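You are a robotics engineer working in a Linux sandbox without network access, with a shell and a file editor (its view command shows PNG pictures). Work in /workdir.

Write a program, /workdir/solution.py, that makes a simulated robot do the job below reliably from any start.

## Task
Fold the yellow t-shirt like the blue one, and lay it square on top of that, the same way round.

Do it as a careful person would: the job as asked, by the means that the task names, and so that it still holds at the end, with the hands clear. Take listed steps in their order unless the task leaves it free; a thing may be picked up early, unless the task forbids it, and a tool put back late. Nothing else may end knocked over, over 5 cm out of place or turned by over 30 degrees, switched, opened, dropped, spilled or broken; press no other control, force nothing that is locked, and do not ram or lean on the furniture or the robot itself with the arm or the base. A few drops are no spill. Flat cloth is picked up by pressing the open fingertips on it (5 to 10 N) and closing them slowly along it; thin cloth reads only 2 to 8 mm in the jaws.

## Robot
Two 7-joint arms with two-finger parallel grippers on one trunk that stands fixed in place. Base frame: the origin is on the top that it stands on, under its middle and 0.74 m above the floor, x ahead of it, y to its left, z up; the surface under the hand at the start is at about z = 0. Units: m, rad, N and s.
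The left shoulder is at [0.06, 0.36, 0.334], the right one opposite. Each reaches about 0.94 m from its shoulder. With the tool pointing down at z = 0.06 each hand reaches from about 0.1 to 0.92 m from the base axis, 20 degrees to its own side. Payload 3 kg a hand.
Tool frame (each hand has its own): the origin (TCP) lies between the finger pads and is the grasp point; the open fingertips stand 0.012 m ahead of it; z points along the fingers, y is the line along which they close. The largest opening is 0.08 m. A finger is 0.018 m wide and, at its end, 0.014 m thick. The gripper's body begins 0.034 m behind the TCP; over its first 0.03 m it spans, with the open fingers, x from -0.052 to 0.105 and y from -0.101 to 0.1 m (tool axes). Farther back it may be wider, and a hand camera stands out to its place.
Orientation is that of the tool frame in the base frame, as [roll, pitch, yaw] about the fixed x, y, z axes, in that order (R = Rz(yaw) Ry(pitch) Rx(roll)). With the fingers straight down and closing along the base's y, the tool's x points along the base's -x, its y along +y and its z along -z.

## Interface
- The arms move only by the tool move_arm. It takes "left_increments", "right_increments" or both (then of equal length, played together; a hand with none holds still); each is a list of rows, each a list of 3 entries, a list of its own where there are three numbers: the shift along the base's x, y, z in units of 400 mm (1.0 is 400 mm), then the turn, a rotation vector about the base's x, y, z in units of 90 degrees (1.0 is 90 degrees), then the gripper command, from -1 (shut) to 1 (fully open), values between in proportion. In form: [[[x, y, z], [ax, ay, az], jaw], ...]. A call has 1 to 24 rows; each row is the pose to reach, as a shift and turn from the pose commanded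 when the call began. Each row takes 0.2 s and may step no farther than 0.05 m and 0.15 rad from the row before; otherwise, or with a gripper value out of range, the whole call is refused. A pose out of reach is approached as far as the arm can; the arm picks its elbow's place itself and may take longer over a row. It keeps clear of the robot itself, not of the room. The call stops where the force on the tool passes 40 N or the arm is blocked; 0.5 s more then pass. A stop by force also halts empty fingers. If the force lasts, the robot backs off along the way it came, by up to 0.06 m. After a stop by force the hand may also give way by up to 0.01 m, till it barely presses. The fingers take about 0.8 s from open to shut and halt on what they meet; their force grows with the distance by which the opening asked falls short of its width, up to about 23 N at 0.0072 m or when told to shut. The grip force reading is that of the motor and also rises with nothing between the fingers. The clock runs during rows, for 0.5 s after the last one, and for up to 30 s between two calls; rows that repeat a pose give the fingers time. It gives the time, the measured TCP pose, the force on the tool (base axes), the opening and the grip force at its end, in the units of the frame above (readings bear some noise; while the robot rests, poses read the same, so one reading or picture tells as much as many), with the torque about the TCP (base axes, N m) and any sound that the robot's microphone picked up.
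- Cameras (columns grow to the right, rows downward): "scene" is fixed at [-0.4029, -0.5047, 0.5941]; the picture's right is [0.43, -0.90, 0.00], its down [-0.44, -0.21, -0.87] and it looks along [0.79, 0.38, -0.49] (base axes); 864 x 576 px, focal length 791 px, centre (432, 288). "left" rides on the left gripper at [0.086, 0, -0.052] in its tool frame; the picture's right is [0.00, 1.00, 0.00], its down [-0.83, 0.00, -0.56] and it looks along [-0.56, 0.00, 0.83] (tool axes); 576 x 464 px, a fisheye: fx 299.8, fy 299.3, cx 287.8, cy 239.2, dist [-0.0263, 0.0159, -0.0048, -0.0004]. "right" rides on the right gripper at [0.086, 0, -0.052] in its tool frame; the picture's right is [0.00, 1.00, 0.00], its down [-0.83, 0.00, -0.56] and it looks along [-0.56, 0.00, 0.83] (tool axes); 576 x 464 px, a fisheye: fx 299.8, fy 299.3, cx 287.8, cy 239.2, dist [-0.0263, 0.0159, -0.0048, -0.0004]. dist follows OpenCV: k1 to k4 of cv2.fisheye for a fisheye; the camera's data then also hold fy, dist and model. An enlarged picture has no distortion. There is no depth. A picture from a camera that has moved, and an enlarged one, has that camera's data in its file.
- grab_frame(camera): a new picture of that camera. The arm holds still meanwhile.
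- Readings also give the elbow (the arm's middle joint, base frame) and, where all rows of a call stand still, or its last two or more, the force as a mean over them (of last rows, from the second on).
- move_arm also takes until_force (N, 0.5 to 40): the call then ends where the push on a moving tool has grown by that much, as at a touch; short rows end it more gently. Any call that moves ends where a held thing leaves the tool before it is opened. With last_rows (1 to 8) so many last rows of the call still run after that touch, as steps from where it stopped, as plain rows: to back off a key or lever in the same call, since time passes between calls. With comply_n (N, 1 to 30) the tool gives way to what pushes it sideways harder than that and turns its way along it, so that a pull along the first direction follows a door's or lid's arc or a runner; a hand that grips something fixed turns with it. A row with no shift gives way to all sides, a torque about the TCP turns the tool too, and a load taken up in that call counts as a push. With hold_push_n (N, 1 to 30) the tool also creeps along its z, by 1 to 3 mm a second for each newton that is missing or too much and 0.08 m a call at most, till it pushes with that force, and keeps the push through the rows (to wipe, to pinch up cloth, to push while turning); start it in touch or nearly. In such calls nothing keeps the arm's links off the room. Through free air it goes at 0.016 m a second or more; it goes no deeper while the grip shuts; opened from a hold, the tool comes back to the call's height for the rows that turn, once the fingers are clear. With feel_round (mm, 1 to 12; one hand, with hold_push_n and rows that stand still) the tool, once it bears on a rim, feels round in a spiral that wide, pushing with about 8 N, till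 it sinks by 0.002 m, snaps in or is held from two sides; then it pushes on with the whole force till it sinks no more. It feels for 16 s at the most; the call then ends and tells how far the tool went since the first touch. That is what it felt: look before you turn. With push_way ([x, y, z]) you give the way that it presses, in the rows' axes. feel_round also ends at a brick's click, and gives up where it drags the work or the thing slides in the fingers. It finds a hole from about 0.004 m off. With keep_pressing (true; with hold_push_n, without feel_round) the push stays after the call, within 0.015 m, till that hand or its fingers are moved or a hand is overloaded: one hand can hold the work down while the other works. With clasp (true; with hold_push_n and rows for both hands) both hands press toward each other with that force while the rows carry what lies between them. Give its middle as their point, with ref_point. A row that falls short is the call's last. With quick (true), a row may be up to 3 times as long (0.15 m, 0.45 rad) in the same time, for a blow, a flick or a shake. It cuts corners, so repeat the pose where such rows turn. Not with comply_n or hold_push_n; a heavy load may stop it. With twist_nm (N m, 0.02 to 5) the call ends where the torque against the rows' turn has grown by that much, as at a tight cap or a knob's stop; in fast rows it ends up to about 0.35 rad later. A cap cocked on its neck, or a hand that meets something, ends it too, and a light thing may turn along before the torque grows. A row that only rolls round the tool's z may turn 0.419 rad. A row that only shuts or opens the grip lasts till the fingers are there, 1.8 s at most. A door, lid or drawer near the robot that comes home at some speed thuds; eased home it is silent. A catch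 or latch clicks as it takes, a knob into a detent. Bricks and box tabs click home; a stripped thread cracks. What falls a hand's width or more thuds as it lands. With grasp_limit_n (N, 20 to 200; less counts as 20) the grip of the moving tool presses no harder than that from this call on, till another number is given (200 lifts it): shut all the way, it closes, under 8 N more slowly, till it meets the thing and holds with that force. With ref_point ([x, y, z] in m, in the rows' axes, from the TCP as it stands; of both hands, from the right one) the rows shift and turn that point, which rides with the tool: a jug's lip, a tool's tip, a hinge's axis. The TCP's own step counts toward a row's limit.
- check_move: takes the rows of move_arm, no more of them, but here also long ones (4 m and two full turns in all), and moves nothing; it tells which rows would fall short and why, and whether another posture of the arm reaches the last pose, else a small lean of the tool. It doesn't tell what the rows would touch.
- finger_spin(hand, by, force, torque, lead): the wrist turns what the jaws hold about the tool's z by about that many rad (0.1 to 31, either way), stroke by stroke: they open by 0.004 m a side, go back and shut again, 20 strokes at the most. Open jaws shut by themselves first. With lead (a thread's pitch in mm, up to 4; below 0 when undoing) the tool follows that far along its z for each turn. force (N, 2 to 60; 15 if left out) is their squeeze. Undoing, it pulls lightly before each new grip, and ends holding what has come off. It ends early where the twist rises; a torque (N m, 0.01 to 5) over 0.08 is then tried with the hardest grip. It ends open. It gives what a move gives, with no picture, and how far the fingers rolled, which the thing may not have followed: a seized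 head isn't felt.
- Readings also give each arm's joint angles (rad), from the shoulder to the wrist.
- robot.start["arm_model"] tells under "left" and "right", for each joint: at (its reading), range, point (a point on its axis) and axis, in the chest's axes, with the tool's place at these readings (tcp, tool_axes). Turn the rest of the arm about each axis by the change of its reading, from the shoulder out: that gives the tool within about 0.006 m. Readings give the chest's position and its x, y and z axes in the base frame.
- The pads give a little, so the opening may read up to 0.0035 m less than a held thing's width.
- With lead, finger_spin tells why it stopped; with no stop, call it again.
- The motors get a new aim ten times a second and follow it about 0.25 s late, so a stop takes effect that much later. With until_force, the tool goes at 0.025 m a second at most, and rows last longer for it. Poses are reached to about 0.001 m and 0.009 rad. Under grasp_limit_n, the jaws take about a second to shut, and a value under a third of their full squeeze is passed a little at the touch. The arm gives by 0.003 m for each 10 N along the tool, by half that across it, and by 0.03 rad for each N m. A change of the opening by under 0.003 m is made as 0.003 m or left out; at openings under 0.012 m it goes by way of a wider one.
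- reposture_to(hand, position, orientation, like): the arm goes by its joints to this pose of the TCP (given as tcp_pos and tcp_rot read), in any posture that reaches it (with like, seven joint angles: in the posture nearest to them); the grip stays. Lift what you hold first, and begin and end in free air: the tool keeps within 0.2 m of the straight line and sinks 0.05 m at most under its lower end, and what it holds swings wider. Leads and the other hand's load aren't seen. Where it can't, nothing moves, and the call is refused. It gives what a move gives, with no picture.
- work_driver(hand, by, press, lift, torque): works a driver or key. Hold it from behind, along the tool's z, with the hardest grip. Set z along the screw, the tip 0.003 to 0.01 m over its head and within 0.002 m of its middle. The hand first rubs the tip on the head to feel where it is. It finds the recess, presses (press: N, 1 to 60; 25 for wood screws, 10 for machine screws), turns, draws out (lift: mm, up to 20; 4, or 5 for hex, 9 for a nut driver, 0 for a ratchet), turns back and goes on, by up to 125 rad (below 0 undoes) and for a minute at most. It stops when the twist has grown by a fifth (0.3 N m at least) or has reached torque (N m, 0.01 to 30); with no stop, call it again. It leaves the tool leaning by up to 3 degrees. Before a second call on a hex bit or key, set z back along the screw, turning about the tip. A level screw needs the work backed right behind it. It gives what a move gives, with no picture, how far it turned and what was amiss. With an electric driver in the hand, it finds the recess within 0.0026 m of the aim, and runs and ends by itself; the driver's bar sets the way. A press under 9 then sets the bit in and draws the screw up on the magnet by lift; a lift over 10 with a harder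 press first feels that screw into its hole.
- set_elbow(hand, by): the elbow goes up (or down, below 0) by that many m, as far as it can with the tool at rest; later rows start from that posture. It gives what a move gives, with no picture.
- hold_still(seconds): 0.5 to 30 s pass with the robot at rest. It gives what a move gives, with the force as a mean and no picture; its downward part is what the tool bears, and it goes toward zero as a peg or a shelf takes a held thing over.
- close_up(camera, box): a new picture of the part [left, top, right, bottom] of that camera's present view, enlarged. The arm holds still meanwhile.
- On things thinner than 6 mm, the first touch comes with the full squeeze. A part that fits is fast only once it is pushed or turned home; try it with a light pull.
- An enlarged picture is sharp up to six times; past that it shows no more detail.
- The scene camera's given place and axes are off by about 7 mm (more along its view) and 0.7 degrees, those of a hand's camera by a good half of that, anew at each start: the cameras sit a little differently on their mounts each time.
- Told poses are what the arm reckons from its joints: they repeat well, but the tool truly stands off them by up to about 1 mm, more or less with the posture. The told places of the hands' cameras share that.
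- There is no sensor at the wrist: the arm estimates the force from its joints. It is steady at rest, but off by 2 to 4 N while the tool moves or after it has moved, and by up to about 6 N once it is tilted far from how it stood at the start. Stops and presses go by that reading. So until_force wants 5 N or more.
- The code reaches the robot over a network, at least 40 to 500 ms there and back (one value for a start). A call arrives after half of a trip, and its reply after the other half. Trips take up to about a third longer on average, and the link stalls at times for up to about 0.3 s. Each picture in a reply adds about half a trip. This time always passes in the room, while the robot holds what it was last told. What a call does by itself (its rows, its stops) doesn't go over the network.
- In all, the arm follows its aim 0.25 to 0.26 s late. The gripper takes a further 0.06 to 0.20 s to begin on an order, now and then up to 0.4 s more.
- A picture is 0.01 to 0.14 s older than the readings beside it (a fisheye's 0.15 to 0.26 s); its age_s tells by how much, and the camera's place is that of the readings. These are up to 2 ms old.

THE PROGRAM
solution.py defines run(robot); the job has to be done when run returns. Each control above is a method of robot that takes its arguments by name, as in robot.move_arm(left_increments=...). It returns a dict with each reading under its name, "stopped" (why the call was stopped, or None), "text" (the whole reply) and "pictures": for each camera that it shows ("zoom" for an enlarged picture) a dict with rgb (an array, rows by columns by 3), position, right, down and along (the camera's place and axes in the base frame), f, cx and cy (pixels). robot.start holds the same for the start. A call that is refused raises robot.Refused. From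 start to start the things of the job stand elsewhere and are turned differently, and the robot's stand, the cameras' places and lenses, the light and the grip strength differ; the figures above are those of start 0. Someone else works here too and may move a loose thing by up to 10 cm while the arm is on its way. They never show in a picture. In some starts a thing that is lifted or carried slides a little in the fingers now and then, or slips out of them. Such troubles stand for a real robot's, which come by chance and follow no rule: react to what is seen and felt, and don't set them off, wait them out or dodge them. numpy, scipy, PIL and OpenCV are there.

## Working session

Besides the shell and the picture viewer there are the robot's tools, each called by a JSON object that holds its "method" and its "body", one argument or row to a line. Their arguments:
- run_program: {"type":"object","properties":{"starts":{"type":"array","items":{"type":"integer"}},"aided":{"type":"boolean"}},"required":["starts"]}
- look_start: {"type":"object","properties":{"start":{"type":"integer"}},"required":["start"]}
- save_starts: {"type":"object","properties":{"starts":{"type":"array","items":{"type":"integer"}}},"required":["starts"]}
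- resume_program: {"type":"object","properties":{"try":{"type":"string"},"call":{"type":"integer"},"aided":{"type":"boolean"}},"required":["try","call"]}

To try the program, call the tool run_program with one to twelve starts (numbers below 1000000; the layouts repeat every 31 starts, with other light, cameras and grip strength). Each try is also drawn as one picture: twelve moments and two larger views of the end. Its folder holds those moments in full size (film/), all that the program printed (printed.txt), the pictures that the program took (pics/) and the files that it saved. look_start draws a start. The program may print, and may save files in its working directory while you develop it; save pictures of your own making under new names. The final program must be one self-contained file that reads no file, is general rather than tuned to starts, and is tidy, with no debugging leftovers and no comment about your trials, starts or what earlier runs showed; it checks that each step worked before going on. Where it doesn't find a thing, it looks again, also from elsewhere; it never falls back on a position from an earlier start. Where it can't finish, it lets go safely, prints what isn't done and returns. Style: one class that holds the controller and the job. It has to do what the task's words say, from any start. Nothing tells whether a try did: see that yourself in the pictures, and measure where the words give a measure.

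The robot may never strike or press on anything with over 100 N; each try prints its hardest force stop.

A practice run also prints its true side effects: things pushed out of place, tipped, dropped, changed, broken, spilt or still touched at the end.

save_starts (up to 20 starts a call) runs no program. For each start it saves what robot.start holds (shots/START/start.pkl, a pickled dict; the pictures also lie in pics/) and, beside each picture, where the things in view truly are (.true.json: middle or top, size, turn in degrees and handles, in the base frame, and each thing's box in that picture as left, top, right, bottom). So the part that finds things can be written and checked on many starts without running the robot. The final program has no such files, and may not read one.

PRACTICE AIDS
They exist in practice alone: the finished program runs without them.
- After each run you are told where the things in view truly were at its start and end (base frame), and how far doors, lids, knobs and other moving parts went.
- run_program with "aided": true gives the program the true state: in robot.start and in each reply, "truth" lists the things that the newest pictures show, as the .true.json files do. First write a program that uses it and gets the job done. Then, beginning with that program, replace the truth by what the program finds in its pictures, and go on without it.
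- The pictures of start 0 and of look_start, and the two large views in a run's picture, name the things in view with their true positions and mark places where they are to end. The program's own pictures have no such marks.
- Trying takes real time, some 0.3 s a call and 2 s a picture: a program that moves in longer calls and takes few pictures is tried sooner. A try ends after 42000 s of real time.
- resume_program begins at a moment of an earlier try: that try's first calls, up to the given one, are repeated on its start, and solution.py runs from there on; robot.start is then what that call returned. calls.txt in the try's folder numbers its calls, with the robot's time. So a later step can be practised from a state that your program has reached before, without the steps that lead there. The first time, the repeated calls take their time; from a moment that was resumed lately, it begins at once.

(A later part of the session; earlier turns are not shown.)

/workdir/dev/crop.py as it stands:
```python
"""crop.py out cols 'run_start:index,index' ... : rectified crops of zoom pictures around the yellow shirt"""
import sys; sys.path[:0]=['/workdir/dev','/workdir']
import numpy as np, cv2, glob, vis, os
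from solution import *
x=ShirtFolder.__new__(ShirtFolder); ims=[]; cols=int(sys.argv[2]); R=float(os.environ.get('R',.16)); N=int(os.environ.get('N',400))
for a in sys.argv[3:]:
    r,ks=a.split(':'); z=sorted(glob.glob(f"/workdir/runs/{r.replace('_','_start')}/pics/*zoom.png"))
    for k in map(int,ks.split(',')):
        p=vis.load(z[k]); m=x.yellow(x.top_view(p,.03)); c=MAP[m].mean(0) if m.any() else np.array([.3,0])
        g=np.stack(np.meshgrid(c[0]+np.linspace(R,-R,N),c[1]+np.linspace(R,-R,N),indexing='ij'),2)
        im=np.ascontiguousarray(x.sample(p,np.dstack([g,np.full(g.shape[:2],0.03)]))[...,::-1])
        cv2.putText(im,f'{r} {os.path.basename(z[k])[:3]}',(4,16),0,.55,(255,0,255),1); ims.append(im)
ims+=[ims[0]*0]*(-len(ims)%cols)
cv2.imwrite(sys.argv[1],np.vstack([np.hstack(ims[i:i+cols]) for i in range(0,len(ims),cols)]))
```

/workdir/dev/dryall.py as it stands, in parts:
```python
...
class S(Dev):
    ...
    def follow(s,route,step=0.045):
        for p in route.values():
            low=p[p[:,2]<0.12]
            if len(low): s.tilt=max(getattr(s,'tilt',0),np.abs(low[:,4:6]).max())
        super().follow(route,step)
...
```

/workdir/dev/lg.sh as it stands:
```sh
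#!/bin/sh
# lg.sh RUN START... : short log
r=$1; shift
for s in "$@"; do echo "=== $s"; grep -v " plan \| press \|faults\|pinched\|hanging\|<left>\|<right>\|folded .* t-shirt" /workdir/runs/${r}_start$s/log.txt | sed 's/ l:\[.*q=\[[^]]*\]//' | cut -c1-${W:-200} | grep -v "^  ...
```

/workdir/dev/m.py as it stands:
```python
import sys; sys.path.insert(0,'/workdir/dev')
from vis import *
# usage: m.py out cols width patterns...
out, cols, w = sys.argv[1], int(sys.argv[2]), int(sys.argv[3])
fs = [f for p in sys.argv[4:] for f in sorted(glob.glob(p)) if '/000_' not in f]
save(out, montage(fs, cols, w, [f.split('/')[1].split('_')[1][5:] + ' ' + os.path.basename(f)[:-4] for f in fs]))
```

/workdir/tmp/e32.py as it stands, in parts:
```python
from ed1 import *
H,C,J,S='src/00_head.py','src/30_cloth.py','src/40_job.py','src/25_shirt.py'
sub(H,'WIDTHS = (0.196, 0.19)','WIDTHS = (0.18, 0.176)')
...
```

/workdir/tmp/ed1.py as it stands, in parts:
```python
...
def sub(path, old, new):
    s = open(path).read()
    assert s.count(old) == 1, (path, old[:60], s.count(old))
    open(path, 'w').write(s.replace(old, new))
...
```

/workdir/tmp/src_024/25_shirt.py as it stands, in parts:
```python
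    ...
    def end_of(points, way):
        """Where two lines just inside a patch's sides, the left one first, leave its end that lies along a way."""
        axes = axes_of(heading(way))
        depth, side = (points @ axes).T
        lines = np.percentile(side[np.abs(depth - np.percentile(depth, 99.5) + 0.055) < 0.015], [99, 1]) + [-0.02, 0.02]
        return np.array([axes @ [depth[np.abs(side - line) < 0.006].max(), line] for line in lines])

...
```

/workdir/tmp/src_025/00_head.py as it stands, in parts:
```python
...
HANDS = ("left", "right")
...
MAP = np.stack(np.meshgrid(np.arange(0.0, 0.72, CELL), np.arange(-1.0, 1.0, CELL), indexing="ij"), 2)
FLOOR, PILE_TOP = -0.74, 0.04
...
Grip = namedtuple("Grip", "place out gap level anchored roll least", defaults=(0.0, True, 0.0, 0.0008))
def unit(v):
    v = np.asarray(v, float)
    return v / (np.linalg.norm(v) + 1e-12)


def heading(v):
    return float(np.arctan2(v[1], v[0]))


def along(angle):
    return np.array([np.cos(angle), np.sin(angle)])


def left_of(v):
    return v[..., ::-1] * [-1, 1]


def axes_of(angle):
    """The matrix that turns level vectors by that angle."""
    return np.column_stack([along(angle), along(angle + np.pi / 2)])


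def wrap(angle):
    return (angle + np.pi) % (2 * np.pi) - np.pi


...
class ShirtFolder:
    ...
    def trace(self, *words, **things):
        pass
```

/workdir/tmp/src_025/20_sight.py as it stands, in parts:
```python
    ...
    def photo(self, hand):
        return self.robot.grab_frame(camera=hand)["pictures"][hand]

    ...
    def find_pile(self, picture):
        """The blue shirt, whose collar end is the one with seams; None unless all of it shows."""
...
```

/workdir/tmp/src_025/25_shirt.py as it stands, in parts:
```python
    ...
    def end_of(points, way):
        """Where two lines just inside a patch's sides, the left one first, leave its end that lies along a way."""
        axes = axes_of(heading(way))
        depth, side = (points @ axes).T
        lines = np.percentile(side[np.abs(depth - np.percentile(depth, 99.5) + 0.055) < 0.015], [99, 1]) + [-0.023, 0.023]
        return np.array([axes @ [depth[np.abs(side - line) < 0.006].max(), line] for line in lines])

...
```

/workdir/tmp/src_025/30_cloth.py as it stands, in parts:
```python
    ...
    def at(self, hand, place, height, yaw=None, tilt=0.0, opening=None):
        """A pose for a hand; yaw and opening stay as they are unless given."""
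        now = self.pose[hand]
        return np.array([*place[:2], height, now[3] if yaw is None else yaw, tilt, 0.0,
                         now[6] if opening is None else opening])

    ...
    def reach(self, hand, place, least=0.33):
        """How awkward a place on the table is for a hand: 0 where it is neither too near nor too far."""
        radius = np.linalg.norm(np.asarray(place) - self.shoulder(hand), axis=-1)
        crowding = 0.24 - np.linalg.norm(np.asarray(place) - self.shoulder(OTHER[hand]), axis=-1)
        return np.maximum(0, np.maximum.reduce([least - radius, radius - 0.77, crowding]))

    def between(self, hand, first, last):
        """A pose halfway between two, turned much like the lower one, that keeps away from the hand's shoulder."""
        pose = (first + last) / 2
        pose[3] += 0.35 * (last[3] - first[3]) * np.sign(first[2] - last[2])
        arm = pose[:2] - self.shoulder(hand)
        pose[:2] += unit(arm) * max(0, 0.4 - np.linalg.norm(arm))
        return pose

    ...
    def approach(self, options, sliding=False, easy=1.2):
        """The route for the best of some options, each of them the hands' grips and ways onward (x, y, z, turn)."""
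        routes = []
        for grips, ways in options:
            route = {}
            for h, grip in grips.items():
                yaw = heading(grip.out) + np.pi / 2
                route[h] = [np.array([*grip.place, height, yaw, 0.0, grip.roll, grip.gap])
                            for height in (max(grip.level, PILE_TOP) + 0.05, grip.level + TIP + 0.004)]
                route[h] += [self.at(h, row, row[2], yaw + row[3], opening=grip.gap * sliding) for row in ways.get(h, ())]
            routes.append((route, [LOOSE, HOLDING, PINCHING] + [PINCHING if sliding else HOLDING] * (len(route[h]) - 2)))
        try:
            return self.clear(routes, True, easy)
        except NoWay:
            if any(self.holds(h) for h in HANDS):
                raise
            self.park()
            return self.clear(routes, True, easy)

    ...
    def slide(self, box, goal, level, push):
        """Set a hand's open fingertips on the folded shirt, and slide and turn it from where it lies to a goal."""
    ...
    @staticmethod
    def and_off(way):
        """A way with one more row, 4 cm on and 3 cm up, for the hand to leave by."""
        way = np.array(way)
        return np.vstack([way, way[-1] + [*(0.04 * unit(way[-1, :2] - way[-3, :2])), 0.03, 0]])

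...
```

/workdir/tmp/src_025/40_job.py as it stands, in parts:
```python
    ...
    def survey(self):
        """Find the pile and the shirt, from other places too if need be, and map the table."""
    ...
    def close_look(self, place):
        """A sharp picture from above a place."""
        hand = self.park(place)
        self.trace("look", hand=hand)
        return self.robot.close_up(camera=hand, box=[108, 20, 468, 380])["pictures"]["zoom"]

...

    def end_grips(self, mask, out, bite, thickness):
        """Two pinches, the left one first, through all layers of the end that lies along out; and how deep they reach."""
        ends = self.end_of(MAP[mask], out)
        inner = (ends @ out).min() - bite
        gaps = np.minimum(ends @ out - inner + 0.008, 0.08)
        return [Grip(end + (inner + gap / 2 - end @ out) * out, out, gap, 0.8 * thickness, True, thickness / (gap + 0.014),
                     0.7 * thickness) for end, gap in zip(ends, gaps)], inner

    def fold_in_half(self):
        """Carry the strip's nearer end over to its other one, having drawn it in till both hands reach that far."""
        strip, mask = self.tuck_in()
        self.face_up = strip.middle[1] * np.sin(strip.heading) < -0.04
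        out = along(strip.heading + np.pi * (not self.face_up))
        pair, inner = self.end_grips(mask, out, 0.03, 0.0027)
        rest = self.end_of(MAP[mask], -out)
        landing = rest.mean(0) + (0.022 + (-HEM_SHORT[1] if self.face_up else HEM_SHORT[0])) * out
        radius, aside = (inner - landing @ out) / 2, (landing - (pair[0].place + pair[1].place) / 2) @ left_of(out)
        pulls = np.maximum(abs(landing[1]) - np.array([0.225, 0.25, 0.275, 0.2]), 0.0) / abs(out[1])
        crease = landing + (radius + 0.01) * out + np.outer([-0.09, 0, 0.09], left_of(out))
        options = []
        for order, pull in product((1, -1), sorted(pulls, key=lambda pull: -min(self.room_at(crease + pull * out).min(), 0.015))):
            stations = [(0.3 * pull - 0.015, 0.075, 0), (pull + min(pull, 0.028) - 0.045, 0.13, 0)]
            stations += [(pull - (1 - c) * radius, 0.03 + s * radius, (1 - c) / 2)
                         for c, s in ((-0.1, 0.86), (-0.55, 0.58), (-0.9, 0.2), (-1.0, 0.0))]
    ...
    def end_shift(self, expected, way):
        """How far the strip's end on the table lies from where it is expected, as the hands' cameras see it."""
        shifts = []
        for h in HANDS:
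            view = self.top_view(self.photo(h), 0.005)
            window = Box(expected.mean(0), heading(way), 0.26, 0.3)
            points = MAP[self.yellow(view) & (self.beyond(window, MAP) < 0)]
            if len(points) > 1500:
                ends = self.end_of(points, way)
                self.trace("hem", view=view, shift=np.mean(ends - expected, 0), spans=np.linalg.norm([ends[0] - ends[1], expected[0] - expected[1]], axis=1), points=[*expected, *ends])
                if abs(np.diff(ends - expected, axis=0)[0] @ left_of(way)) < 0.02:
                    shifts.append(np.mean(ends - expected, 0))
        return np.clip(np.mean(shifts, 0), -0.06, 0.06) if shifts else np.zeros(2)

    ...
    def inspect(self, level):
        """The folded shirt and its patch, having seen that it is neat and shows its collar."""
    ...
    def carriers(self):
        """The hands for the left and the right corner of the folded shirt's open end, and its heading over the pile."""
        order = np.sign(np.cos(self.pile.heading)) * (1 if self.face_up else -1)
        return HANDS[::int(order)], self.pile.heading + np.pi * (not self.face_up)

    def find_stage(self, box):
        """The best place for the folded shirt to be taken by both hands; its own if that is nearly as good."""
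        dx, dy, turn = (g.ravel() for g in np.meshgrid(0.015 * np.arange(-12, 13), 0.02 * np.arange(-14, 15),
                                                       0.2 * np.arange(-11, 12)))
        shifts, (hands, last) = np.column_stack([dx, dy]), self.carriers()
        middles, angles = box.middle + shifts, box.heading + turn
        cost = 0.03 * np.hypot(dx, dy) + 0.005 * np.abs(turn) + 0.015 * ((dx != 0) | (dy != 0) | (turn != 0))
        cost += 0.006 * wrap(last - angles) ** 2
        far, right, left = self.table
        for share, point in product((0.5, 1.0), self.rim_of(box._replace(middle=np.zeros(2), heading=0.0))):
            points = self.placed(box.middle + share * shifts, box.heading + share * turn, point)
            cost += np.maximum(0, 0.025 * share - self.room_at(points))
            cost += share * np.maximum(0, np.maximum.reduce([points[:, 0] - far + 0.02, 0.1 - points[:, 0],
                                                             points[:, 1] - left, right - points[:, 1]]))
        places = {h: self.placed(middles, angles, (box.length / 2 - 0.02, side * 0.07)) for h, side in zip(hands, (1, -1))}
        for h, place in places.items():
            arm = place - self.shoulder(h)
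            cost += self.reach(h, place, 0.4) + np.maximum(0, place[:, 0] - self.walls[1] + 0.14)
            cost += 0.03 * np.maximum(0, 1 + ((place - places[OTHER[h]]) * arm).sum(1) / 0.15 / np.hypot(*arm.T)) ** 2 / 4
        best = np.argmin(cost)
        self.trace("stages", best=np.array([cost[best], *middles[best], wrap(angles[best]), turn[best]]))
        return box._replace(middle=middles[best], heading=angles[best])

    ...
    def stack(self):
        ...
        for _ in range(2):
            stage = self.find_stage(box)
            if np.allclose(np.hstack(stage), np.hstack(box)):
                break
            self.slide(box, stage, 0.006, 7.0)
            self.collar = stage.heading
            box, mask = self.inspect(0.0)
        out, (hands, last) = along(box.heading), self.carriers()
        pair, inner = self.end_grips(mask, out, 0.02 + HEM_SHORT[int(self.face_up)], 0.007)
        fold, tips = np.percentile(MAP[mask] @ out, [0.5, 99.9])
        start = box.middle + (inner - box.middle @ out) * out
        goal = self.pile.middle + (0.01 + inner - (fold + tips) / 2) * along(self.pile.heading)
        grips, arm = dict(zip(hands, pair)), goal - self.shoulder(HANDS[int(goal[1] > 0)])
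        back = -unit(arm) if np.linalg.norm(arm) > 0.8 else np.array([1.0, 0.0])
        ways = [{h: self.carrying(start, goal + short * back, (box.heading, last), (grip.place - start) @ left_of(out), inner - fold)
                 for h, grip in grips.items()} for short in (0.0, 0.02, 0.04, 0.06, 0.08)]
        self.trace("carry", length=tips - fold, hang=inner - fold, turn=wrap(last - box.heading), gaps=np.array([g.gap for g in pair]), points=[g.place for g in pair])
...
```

```bash
cd /workdir; cat > tmp/e.py <<'E'
from ed1 import *
C,J,H,S='src/30_cloth.py','src/40_job.py','src/00_head.py','src/25_shirt.py'
sub(C,'''each of them the hands' grips and ways onward (x, y, z, turn)."""''','''each the hands' grips and ways onward (x, y, z, turn, roll)."""''')
sub(C,'''route[h] += [self.at(h, row, row[2], yaw + row[3], opening=grip.gap * sliding) for row in ways.get(h, ())]''',
'''route[h] += [np.array([*row[:3], yaw + row[3], 0.0, sum(row[4:]), grip.gap * sliding]) for row in ways.get(h, ())]''')
sub(C,'''    def and_off(way):
        """A way with one more row, 4 cm on and 3 cm up, for the hand to leave by."""
        way = np.array(way)
        return np.vstack([way, way[-1] + [*(0.04 * unit(way[-1, :2] - way[-3, :2])), 0.03, 0]])''',
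'''    def and_off(way, sweep=0.04):
        """A way with one more row, that far on and 3 cm up, for the hand to leave by."""
        way = np.vstack([way, way[-1]])
        way[-1, :3] += [*(sweep * unit(way[-2, :2] - way[-4, :2])), 0.03]
        return way''')
between(J,'    def end_grips(','    def fold_in_half(','''    def end_grips(self, mask, out, bite, least):
        """Two pinches, the left one first, through all layers of the end that lies along out; and how deep they reach."""
        ends = self.end_of(MAP[mask], out)
        inner = (ends @ out).min() - bite
        gaps = np.minimum(ends @ out - inner + 0.008, 0.08)
        return [Grip(end + (inner + gap / 2 - end @ out) * out, out, gap, 0.14 * bite, True, 0.11, least)
                for end, gap in zip(ends, gaps)], inner

''')
sub(J,'self.end_grips(mask, out, 0.03, 0.0027)','self.end_grips(mask, out, 0.025, 0.0015)')
sub(J,'HEM_SHORT[int(self.face_up)], 0.007)','HEM_SHORT[int(self.face_up)], 0.004)')
sub(J,'(0.022 + (-HEM_SHORT[1]','(0.028 + (-HEM_SHORT[1]')
sub(S,'[-0.023, 0.023]','[-0.02, 0.02]')
sub(J,'''        return np.clip(np.mean(shifts, 0), -0.06, 0.06) if shifts else np.zeros(2)''',
'''        if not shifts:
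            return np.zeros(2)
        ahead, aside = np.clip(np.mean(shifts, 0) @ axes_of(heading(way)), -0.06, 0.06)
        return axes_of(heading(way)) @ [ahead, aside - np.clip(aside, -0.008, 0.008)]''')
E
PYTHONPATH=tmp python tmp/e.py
cat > dev/e14.py <<'E'


HEM_SHORT = (-0.018, 0.022)
P = dict(bite=0.028, lean=0.4, sweep=0.05)


class Exp(Dev):
    def peek(self, tag):
        self.trace('state', tag)
        for c in HANDS:
            self.photo(c)
        if tag.startswith('air'):
            self.photo('scene')

    def take(self, *a, **k):
        r = super().take(*a, **k)
        self.peek('pinch')
        return r

    def put(self, route, step=0.025):
        self.follow({h: poses[:-1] for h, poses in route.items()}, step)
        self.peek('down')
        super().put({h: poses[-2:] for h, poses in route.items()}, step)
        self.peek('off')

    def carrying(self, start, goal, angles, half, hang, lean):
        way = -along(self.pile.heading)
        stations = [(*(goal - back * hang * way), PILE_TOP + 0.028 + up * hang, 1.0, roll * lean) for back, up, roll in
                    ((1.25, 1.05, 0), (1.2, 0.8, 0), (0.85, 0.74, 0), (0.5, 0.5, 0.4), (0.2, 0.2, 1), (0.0, 0.04, 1))]
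        x, y, z = stations[0][:3]
        way = np.array([(*start, 0.1, 0, 0), (*start, z, 0, 0), (max(0.36, (start[0] + x) / 2), (start[1] + y) / 2, z + 0.01, 0.6, 0), *stations])
        way[:, 3] *= wrap(angles[1] - angles[0])
        way[:, :2] += half * along(angles[0] + np.pi / 2 + way[:, 3]).T
        return self.and_off(way, P['sweep'])

    def find_stage(self, box):
        return super().find_stage(box._replace(length=-box.length + 0.08))._replace(length=box.length)

    def stack(self):
        self.survey()
        self.pile = self.find_pile(self.close_look(self.pile.middle)) or self.pile
        box, mask = self.inspect(0.0)
        for _ in range(2):
            stage = self.find_stage(box)
            if np.allclose(np.hstack(stage), np.hstack(box)):
                break
            self.slide(box, stage, 0.006, 7.0)
            self.collar = stage.heading
            box, mask = self.inspect(0.0)
        out, (hands, last) = along(box.heading), self.carriers()
        pair, inner = self.end_grips(mask, -out, P['bite'], 0.003)
        inner = -inner
        fold, tips = np.percentile(MAP[mask] @ out, [0.5, 99.9])
        start = box.middle + (inner - box.middle @ out) * out
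        goal = self.pile.middle - (0.11 - P['bite']) * along(self.pile.heading)
        grips = dict(zip(hands, pair[::-1]))
        ways = {h: self.carrying(start, goal, (box.heading, last), (grip.place - start) @ left_of(out), tips - inner + 0.02, P['lean'] * (1 if self.face_up else -1)) for h, grip in grips.items()}
        self.trace("carry", length=tips - fold, turn=wrap(last - box.heading), gaps=np.array([g.gap for g in pair]), points=[g.place for g in pair])
        route = self.take((grips, ways), easy=3.6)
        self.follow({h: poses[:2] for h, poses in route.items()}, 0.03)
        self.peek('air0')
        self.follow({h: poses[2:6] for h, poses in route.items()}, 0.025)
        self.peek('air1')
        self.follow({h: poses[6:7] for h, poses in route.items()}, 0.02)
        self.peek('air2')
        self.put({h: poses[7:] for h, poses in route.items()}, 0.02)
        self.shirt_at, self.collar, self.face_up = self.pile.middle, self.pile.heading, True


def run(robot):
    x = Exp(robot)
    x.survey()
    x.collar = -1.588
    x.fold_in_half()
    x.stack()
    x.inspect(PILE_TOP)
E
dev/build.sh dev/e14.py; sed -n 112,126p runs/024_start3/calls.txt; cat dev/dryall.py
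```

```text
112 300.7 s move_arm
113 302.2 s move_arm
114 304.2 s move_arm
115 309.0 s move_arm
116 309.2 s grab_frame
117 309.4 s close_up
118 315.5 s move_arm
119 319.9 s move_arm
120 323.3 s move_arm
121 324.4 s move_arm
122 325.5 s move_arm
123 326.5 s move_arm
124 327.6 s move_arm
125 329.3 s move_arm
126 333.7 s move_arm
"""kinematic dry run of the late stages on every layout with synthetic masks"""
import sys, os, time; sys.path[:0]=['/workdir/dev','/workdir']
import numpy as np, cv2
import solution as so; from mock import Mock
from solution import *
def poly(c):
    m=np.zeros(MAP.shape[:2],np.uint8); cv2.fillPoly(m,[np.round(((np.array(c)-MAP[0,0])/CELL)[:,::-1]).astype(np.int32)],1); return m>0
class S(Dev):
    def shot(s,*a,**k): pass
    def look(s,height=0):
        s.park(MAP[s.mask].mean(0)); s.shirt_at=MAP[s.mask].mean(0); s.view=None; return None,s.mask
    def end_shift(s,*a): return np.zeros(2)
    def neckline(s,*a): return 0.1,np.zeros(2)
    def slide(s,box,goal,level,push):
        super().slide(box,goal,level,push); s.mask=poly(s.rim_of(goal))
    def ease(s,route,st,rounds):
        r=super().ease(route,st,rounds)
        return r
    def follow(s,route,step=0.045):
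        for p in route.values():
            low=p[p[:,2]<0.12]
            if len(low): s.tilt=max(getattr(s,'tilt',0),np.abs(low[:,4:6]).max())
        super().follow(route,step)
    def plan(s,*a,**k):
        s.cost,r=super().plan(*a,**k); return s.cost,r
    def clear(s,options,*a,**k):
        s.seen=[]
        try: r=super().clear(options,*a,**k)
        except NoWay: s.noway+=1; raise
        c,w=min(q for q in s.seen if q[1]<.02); s.note+=f' {c:.1f}'; s.worst=max(s.worst,w); s.top=max(getattr(s,'top',0),c); return r
    def trace(s,*w,**k):
        if w[0]=='plan': s.seen.append((k['cost'],k['worst']))
        if w[0]=='film': return
        if w[0]=='folding': s.note+=f" off {np.linalg.norm(k['off']):.3f} end {np.round(k['end'],1).tolist()} c {[round(float(c),1) for c,_ in s.seen]}"
        if w[0]=='stages': s.note+=f" st{np.round(k['best'],2).tolist()}"
        k.pop('view',None); super().trace(*w,**k)
only=os.environ.get('ONLY','')
for n in map(int,sys.argv[1:]):
    d=f'/workdir/tmp/dry_start{n}'; os.makedirs(d,exist_ok=True); os.chdir(d)
    if os.path.exists('log.txt'): os.remove('log.txt')
    x=S(Mock(n)); x.noway=x.worst=0; x.note=''; x.survey()
    neck=int(os.environ.get('NECK',1)); (mid,ang)=x.side_spot(neck); line=f'{n:2d} spot {mid.round(2)} {ang:.2f}'
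    out=along(ang); down=-neck*left_of(out); fr=np.array([down,out]); collar=mid-0.233*down+0.088*out
    flat=np.array([(0.425,-.088),(0.425,.15),*x.far_sleeve(.15,0,1),(0.028,-.088)])
    x.mask=poly(collar+flat@fr)&(MAP[...,0]<x.table[0]+.015)
    def step(name,f):
        global line
        x.noway=x.worst=x.tilt=x.top=0; x.note=''; t=time.time()
        if only and name not in only: return True
        try: f(); ok=''
        except Trouble as e: ok=' FAIL '+str(e)
        line+=f" | {name}{x.note} cost {x.top:.1f} worst {x.worst*1e3:.0f} tilt {x.tilt:.2f} noway {x.noway} {time.time()-t:.0f}s{ok}" if (ok or x.noway or x.worst>.009 or x.tilt>.55 or name in ('half','stack')) else ''
        x.opening={h:.04 for h in HANDS}; x.read(x.robot.reply())
        return not ok
    step('side',x.fold_side)
    x.collar=heading(-down)
    x.mask=poly(collar+np.array([(0.42,-.087),(0.42,.089),(.028,.09),*COLLAR,(.028,-.088)])@fr)
    step('half',x.fold_in_half)
    x.mask=poly(x.rim_of(Box(x.shirt_at,x.collar,.215,.185))); line+=f' up={x.face_up} at {x.shirt_at.round(2)}'
    step('stack',x.stack)
    x.collar=x.collar if abs(wrap(x.collar-x.pile.heading))<1 else x.pile.heading+.3
    x.mask=poly(x.rim_of(Box(x.pile.middle+[.01,.01],x.collar,.215,.185)))
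    def sq():
        box,_=x.inspect(PILE_TOP); t=wrap(x.pile.heading-box.heading); x.slide(box,x.pile._replace(heading=x.pile.heading+np.clip(t,-.2,.2)),.046,4.5); x.park()
    step('square',sq)
    print(line,flush=True)
```

```bash
cd /workdir; cat > tmp/e.py <<'E'
from ed1 import *
C,J,H,S='src/30_cloth.py','src/40_job.py','src/00_head.py','src/25_shirt.py'
sub(J,'(box.length / 2 - 0.02, side * 0.07)','(self.END * (box.length / 2 - 0.02), side * 0.07)')
sub(J,'    def find_stage(self, box):','    END = 1\n\n    def find_stage(self, box):')
between('dev/e14.py','    def find_stage(','    def stack(','    END = -1\n\n')
sub('dev/dryall.py','class S(Dev):',"class S(getattr(so,os.environ.get('CLS','Dev'))):\n    def peek(s,t): pass")
E
PYTHONPATH=tmp python tmp/e.py; dev/build.sh dev/e14.py; CLS=Exp NECK=-1 ONLY=half,stack dev/dryall.sh dryall 3 13
```

```text
 3 spot [ 0.22 -0.36] -0.05 | half 0.0 6.4 0.0 cost 6.4 worst 3 tilt 0.67 noway 0 2s up=False at [ 0.32 -0.14] | stack 0.2 0.0 0.0 st[0.05, 0.38, -0.13, -1.62, 0.0] 0.1 0.1 st[0.04, 0.38, -0.14, -1.62, 0.0] 9.1 cost 9.1 worst 5 tilt 0.63 noway 0 6s
13 spot [0.25 0.27] -0.15 | half 0.0 8.9 0.0 cost 8.9 worst 6 tilt 0.79 noway 0 2s up=True at [0.32 0.13] | stack 0.1 0.0 0.0 st[0.03, 0.44, 0.01, 0.02, -1.4] 0.1 0.1 st[0.0, 0.44, 0.01, 0.02, 0.0] 10.7 cost 10.7 worst 8 tilt 0.60 noway 0 6s
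```

{"method": "resume_program", "body": {
  "try": "024_start3",
  "call": 117,
  "aided": true
}}

```text
start 3: the program ran to its end; ended at 431 s after 74 calls; force stops 0; side effects: none; picture: runs/026_start3/film.png
truly, at the start (base frame, m): yellow t-shirt middle [0.235, -0.148, 0.022], its own corners (two of the hem, then the upper outer ends) [[0.278, -0.113, 0.003], [0.232, -0.155, 0.002], [0.188, -0.097, 0.001], [0.306, -0.249, 0.002]], the middle of its top edge [0.199, -0.194, 0.002], 22% lying open; folded blue t-shirt middle [0.332, 0.112, 0.031], turned 86.0 degrees; folded white t-shirt middle [0.323, 0.113, 0.01], turned 83.0 degrees
truly, at the end (base frame, m): yellow t-shirt middle [0.336, 0.128, 0.05], its own corners (two of the hem, then the upper outer ends) [[0.233, 0.059, 0.047], [0.258, 0.23, 0.011], [0.301, 0.237, 0.007], [0.304, 0.148, 0.047]], the middle of its top edge [0.221, 0.135, 0.042], 32% lying open
```

```bash
cd /workdir; W=250 dev/lg.sh 026 3; grep pinched runs/026_start3/log.txt | sed 's/ q=\[[^]]*\]//g' | cut -c1-260; ls runs/026_start3/pics/*.png | xargs -n1 basename | tr '\n' ' '
```

```text
=== 3
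 311.6     4 survey table=[ 0.512 -0.826  0.57 ] walls=[-0.213  1.    -0.846  0.59 ] pile=[0.337 0.115 3.069 0.204 0.171] shirt=[ 0.323 -0.372]
 314.4     7 strip box=[ 0.324 -0.372 -1.587  0.425  0.194] over=0.006
 314.4     7 half up=False landing=[ 0.319 -0.571] radius=0.195
 335.5    61 state pinch
 340.9   107 hem shift=[-0.024 -0.   ] spans=[0.158 0.153]
 340.9   110 hem shift=[-0.035 -0.005] spans=[0.176 0.153]
 344.9   137 state down
 353.0   201 state off
 362.6   210 survey table=[ 0.512 -0.826  0.57 ] walls=[-0.213  1.    -0.846  0.59 ] pile=[0.337 0.115 3.06  0.204 0.171] shirt=[ 0.308 -0.131]
 368.9   216 packet box=[ 0.309 -0.134 -1.657  0.205  0.204] front=0.285 offset=[-0.008 -0.004] over=0.008 fill=1.014
 368.9   216 stages best=[ 0.057  0.369 -0.134 -1.657  0.   ]
 385.9   261 packet box=[ 0.365 -0.133 -1.651  0.206  0.204] front=0.182 offset=[-0.008 -0.005] over=0.008 fill=1.013
 385.9   261 stages best=[ 0.042  0.365 -0.133 -1.651  0.   ]
 385.9   261 carry length=0.212 turn=1.593 gaps=[0.036 0.041]
 401.8   311 state pinch
 404.8   341 state air0
 404.8   350 <scene> cross 0.004 [[0.319, -0.081, 0.075], [0.436, -0.1, 0.083], [0.449, -0.083, 0.117], [0.4, -0.056, 0.141]] neck [0.374, -0.054, 0.06] open 0.09 top 0.284 rect [[0.478, -0.069], [0.273, -0.034], [0.284, -0.088], [0.443, -0.137]] 
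 412.5   409 state air1
 415.0   436 state air2
 418.1   471 state down
 421.5   507 state off
 429.9   515 packet box=[0.329 0.121 3.046 0.218 0.211] front=0.792 offset=[-0.012 -0.004] over=0.009 fill=1.002
 335.5    61 pinched l:[ 0.253 -0.177  0.019 -3.089  0.385  0.107] F[0.0, 1.0, 2.1] w=0.0034 r:[ 0.401 -0.18   0.019  3.001 -0.433  0.11 ] F[-1.0, -0.4, 4.7] w=0.0034
 401.8   311 pinched l:[ 0.456 -0.065  0.021 -0.065  0.429 -0.115] F[-0.3, 1.1, 6.8] w=0.0086 r:[ 0.292 -0.051  0.02  -0.025 -0.031 -0.108] F[1.4, 1.9, 9.0] w=0.0083
150_zoom.png 152_left.png 153_right.png 155_right.png 156_zoom.png 166_left.png 167_right.png 170_left.png 171_right.png 173_left.png 174_right.png 177_left.png 178_right.png 182_left.png 183_right.png 185_left.png 186_zoom.png 188_right.png 189_zoom.png 197_right.png 198_zoom.png 203_left.png 204_right.png 207_left.png 208_right.png 209_scene.png 212_left.png 213_right.png 214_scene.png 216_left.png 217_right.png 218_scene.png 220_left.png 221_right.png 224_left.png 225_right.png 228_left.png 229_zoom.png 
```

```bash
cd /workdir; p=runs/026_start3/pics; python dev/m.py tmp/a.png 4 440 $p/166_left.png $p/167_right.png $p/173_left.png $p/174_right.png $p/177_left.png $p/178_right.png $p/189_zoom.png $p/198_zoom.png $p/203_left.png $p/204_right.png $p/207_left.png $p/208_right.png;  python dev/m.py tmp/b.png 4 440 $p/209_scene.png $p/212_left.png $p/213_right.png $p/214_scene.png $p/216_left.png $p/217_right.png $p/218_scene.png $p/220_left.png $p/221_right.png $p/224_left.png $p/225_right.png $p/229_zoom.png
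```

```text
(no output)
```

View /workdir/tmp/a.png

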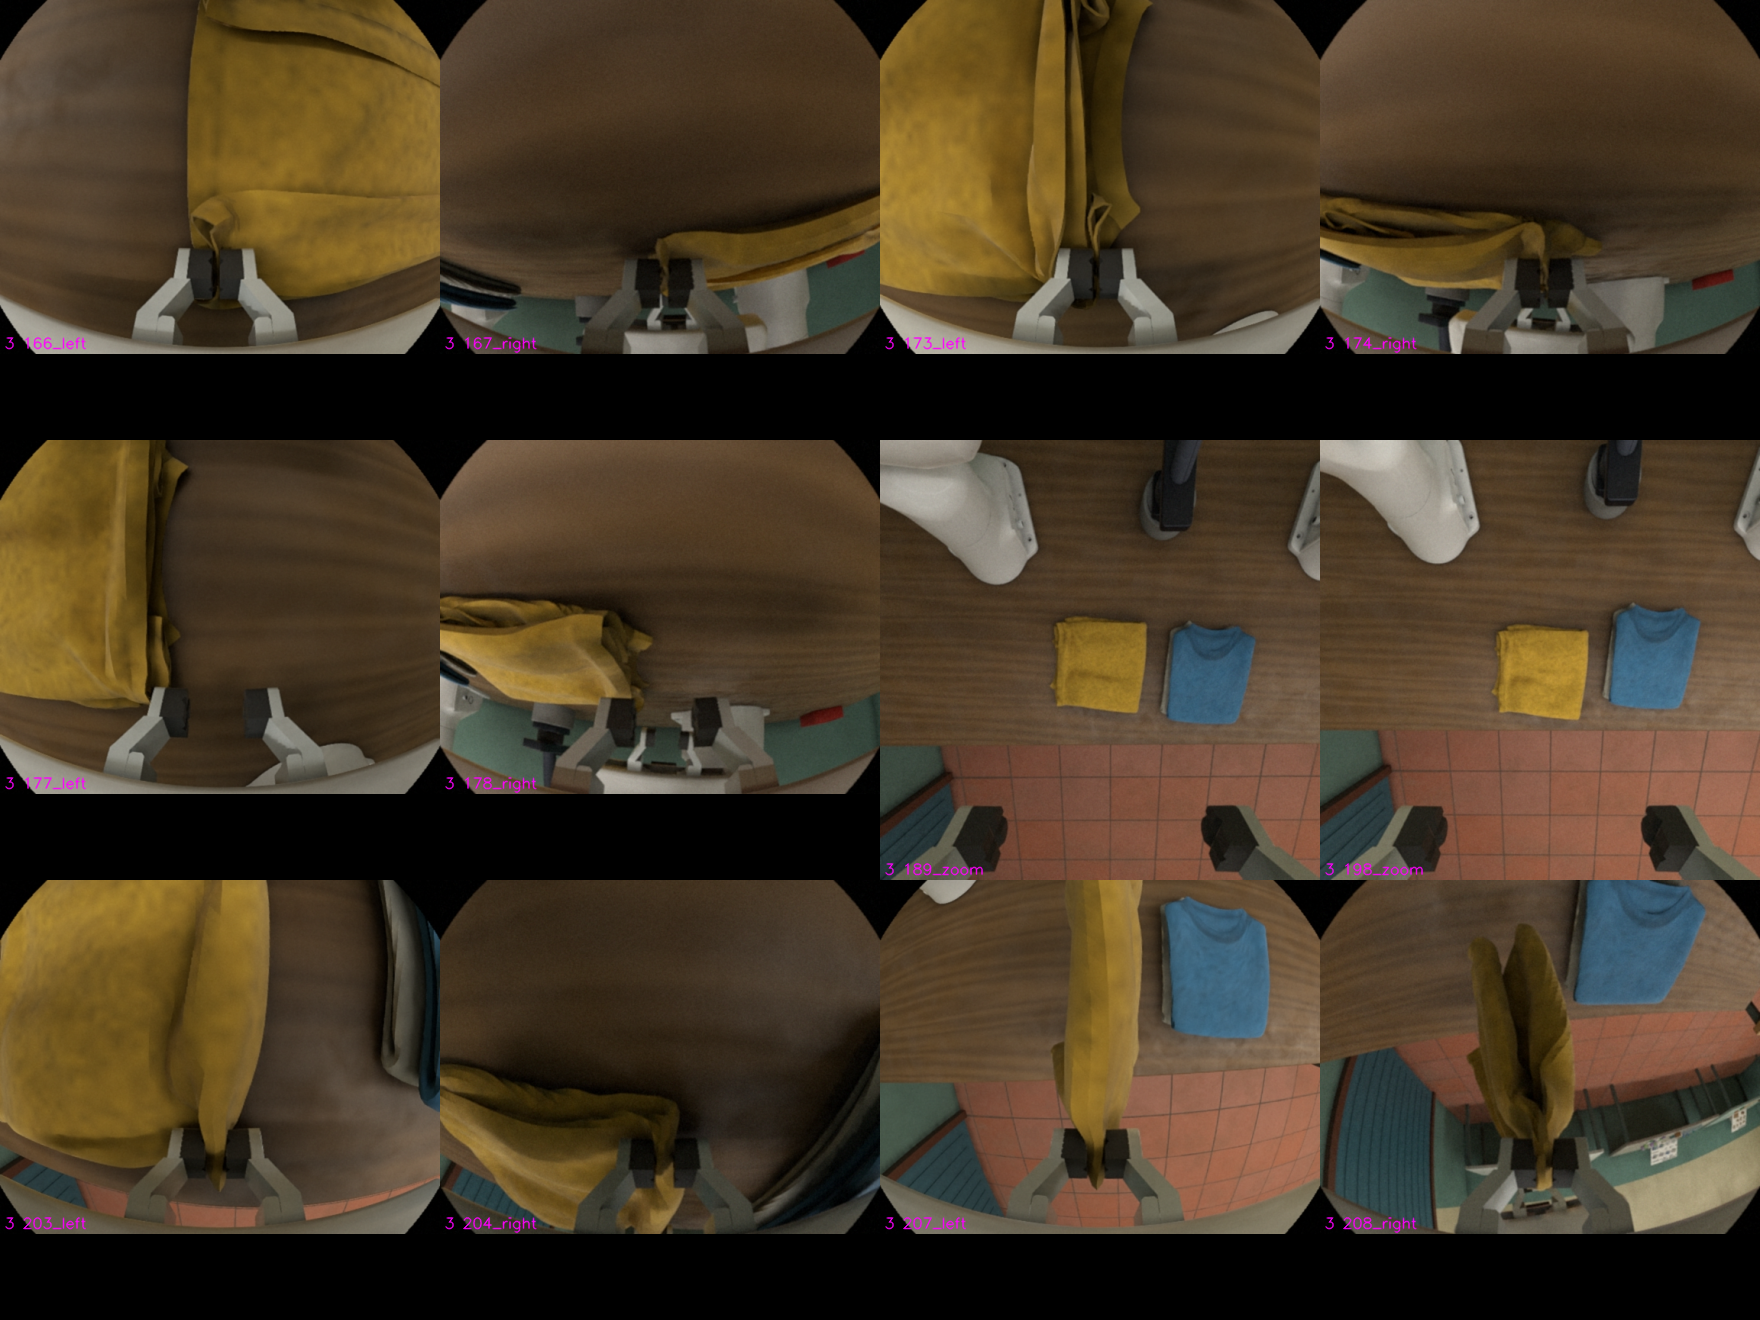

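View /workdir/tmp/b.png

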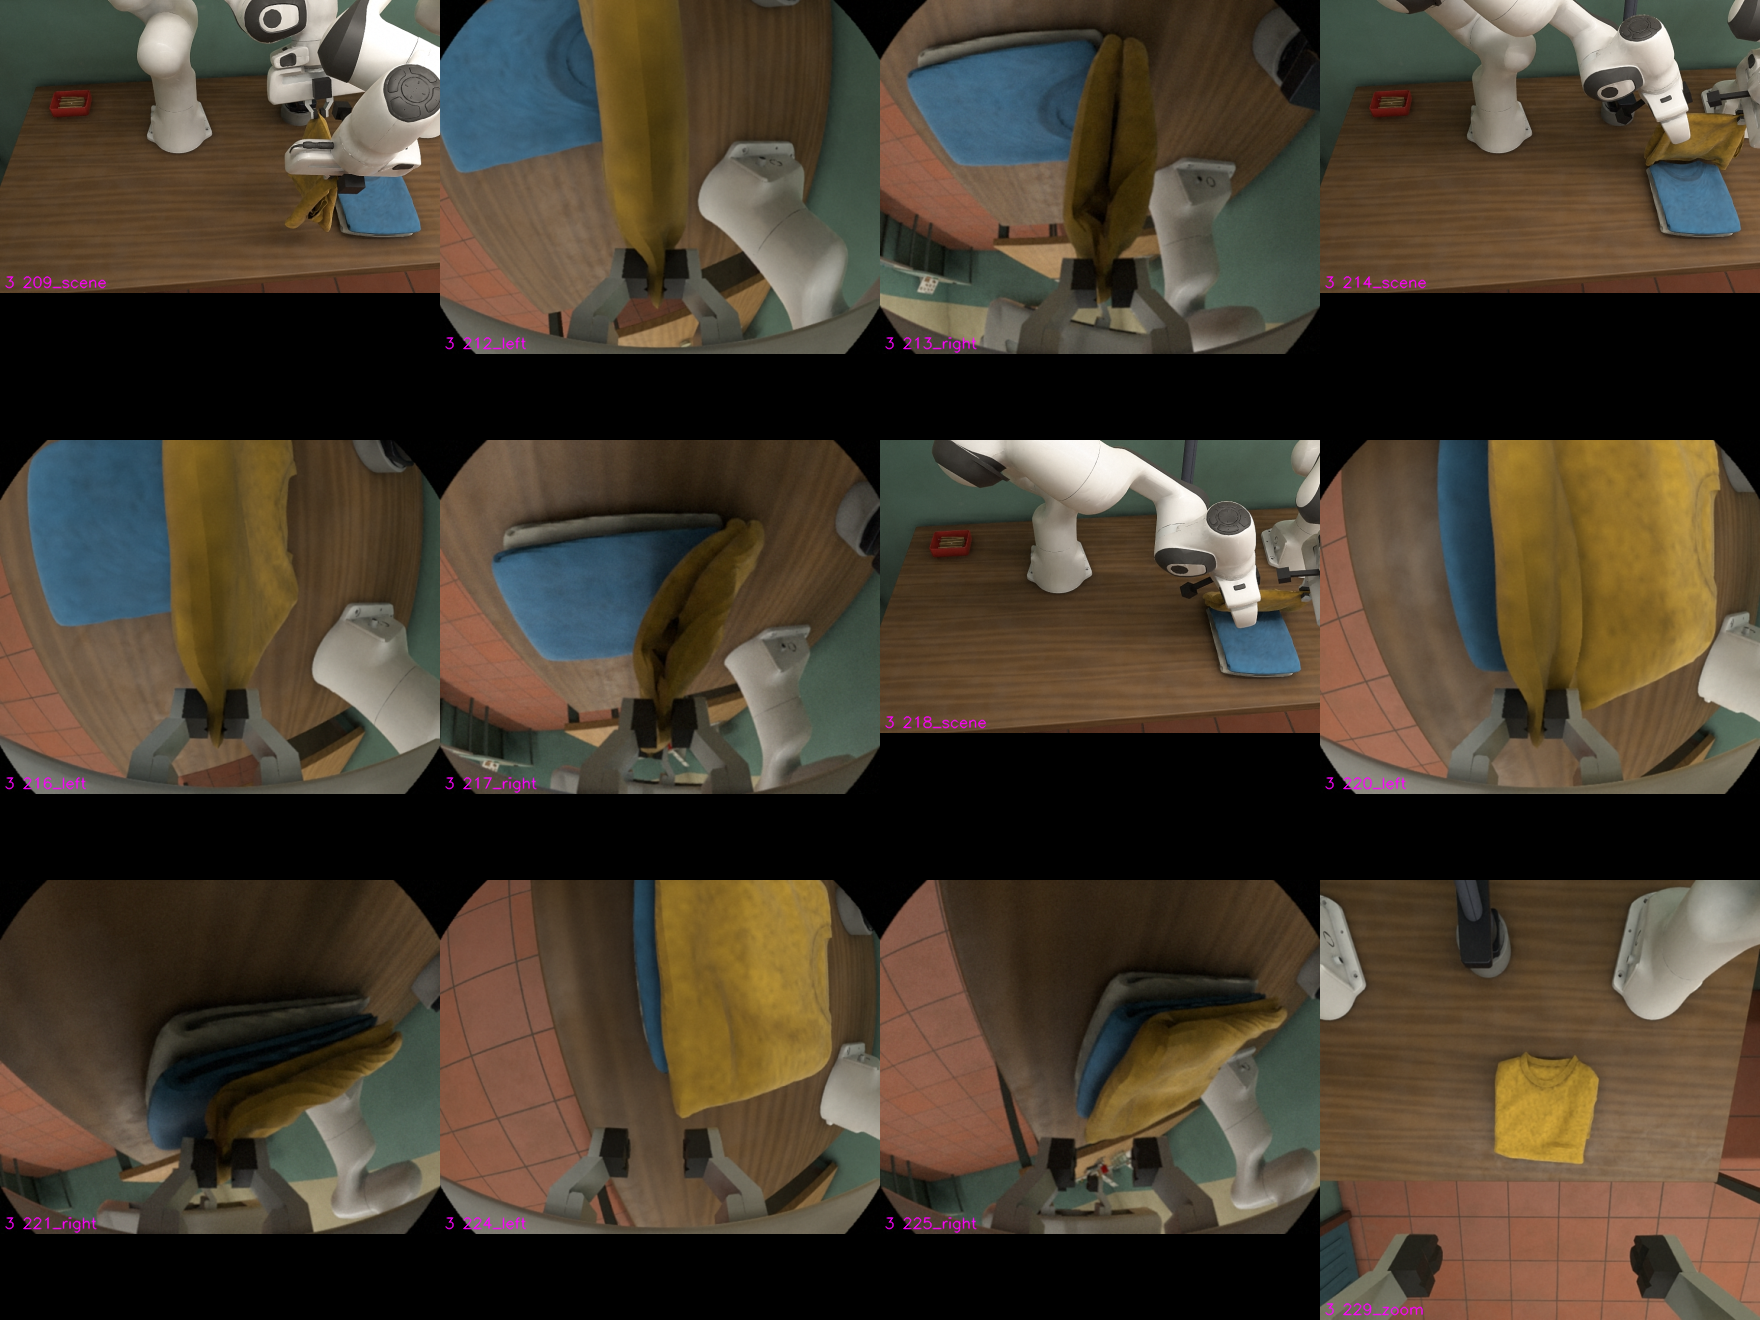

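```bash
cd /workdir; python - <<'E'
import cv2, glob, numpy as np
p='runs/026_start3/pics/'
a=cv2.imread(p+'209_scene.png')[180:480,500:800]; b=cv2.imread(p+'214_scene.png')[180:480,564:864]; c=cv2.imread(p+'218_scene.png')[180:480,564:864]
f=sorted(glob.glob('runs/026_start3/film/*'))[-1]; d=cv2.imread(f); print(d.shape)
cv2.imwrite('tmp/a.png',np.hstack([cv2.resize(i,(600,600),interpolation=cv2.INTER_CUBIC) for i in (a,b,c)]))
E
N=450 R=.15 python dev/crop.py tmp/b.png 4 026_3:0,2,3,4; grep "<left>\|<right>" runs/026_start3/log.txt | cut -c1-200 | tail -12
```

```text
(400, 640, 3)
 344.9   140 <left> cross -0.002 [[0.254, -0.222, 0.019], [0.361, -0.227, 0.027], [0.376, -0.19, 0.011], [0.335, -0.165, 0.005]] neck [0.308, -0.24, 0.002] open 0.28 top 0.033 rect  
 353.0   203 <left> cross 0.0 [[0.254, -0.236, 0.013], [0.359, -0.242, 0.01], [0.373, -0.188, 0.016], [0.335, -0.163, 0.005]] neck [0.307, -0.239, 0.002] open 0.29 top 0.036 rect  
 385.9   260 <right> cross -0.0 [[0.312, -0.236, 0.013], [0.414, -0.24, 0.01], [0.429, -0.187, 0.018], [0.391, -0.162, 0.005]] neck [0.362, -0.239, 0.002] open 0.29 top 0.036 rect  
 401.8   313 <left> cross -0.0 [[0.311, -0.236, 0.012], [0.418, -0.237, 0.01], [0.431, -0.186, 0.02], [0.391, -0.163, 0.005]] neck [0.363, -0.238, 0.002] open 0.27 top 0.035 rect  
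 404.8   343 <left> cross 0.005 [[0.319, -0.078, 0.075], [0.435, -0.097, 0.082], [0.45, -0.08, 0.116], [0.4, -0.054, 0.141]] neck [0.374, -0.046, 0.06] open 0.09 top 0.284 rect [[0.478, -0.069], [0.27
 404.8   347 <right> cross 0.004 [[0.319, -0.084, 0.076], [0.435, -0.104, 0.084], [0.449, -0.086, 0.117], [0.399, -0.059, 0.141]] neck [0.374, -0.058, 0.06] open 0.09 top 0.284 rect [[0.478, -0.069], 
 412.5   412 <left> cross 0.003 [[0.205, 0.06, 0.023], [0.242, 0.234, 0.018], [0.244, 0.242, 0.059], [0.242, 0.149, 0.081]] neck [0.204, 0.133, 0.009] open 0.11 top 0.223 rect [[0.258, 0.03], [0.255, 
 412.5   415 <right> cross 0.003 [[0.205, 0.06, 0.023], [0.242, 0.234, 0.018], [0.244, 0.242, 0.059], [0.241, 0.149, 0.081]] neck [0.204, 0.133, 0.009] open 0.11 top 0.223 rect [[0.258, 0.03], [0.255,
 415.0   439 <left> cross 0.003 [[0.203, 0.06, 0.022], [0.239, 0.23, 0.002], [0.256, 0.246, 0.031], [0.262, 0.146, 0.052]] neck [0.201, 0.13, 0.004] open 0.21 top 0.173 rect [[0.315, 0.016], [0.329, 0
 418.1   474 <left> cross 0.004 [[0.233, 0.059, 0.047], [0.258, 0.231, 0.012], [0.302, 0.237, 0.007], [0.304, 0.147, 0.047]] neck [0.221, 0.135, 0.042] open 0.31 top 0.084 rect [[0.43, 0.214], [0.245,
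 418.1   477 <right> cross 0.004 [[0.233, 0.058, 0.047], [0.258, 0.231, 0.012], [0.302, 0.237, 0.007], [0.304, 0.147, 0.047]] neck [0.221, 0.135, 0.042] open 0.31 top 0.084 rect [[0.43, 0.214], [0.245
 421.5   508 <left> cross 0.004 [[0.233, 0.059, 0.047], [0.258, 0.23, 0.011], [0.301, 0.237, 0.007], [0.304, 0.148, 0.047]] neck [0.221, 0.135, 0.042] open 0.32 top 0.073 rect [[0.443, 0.211], [0.245,
```

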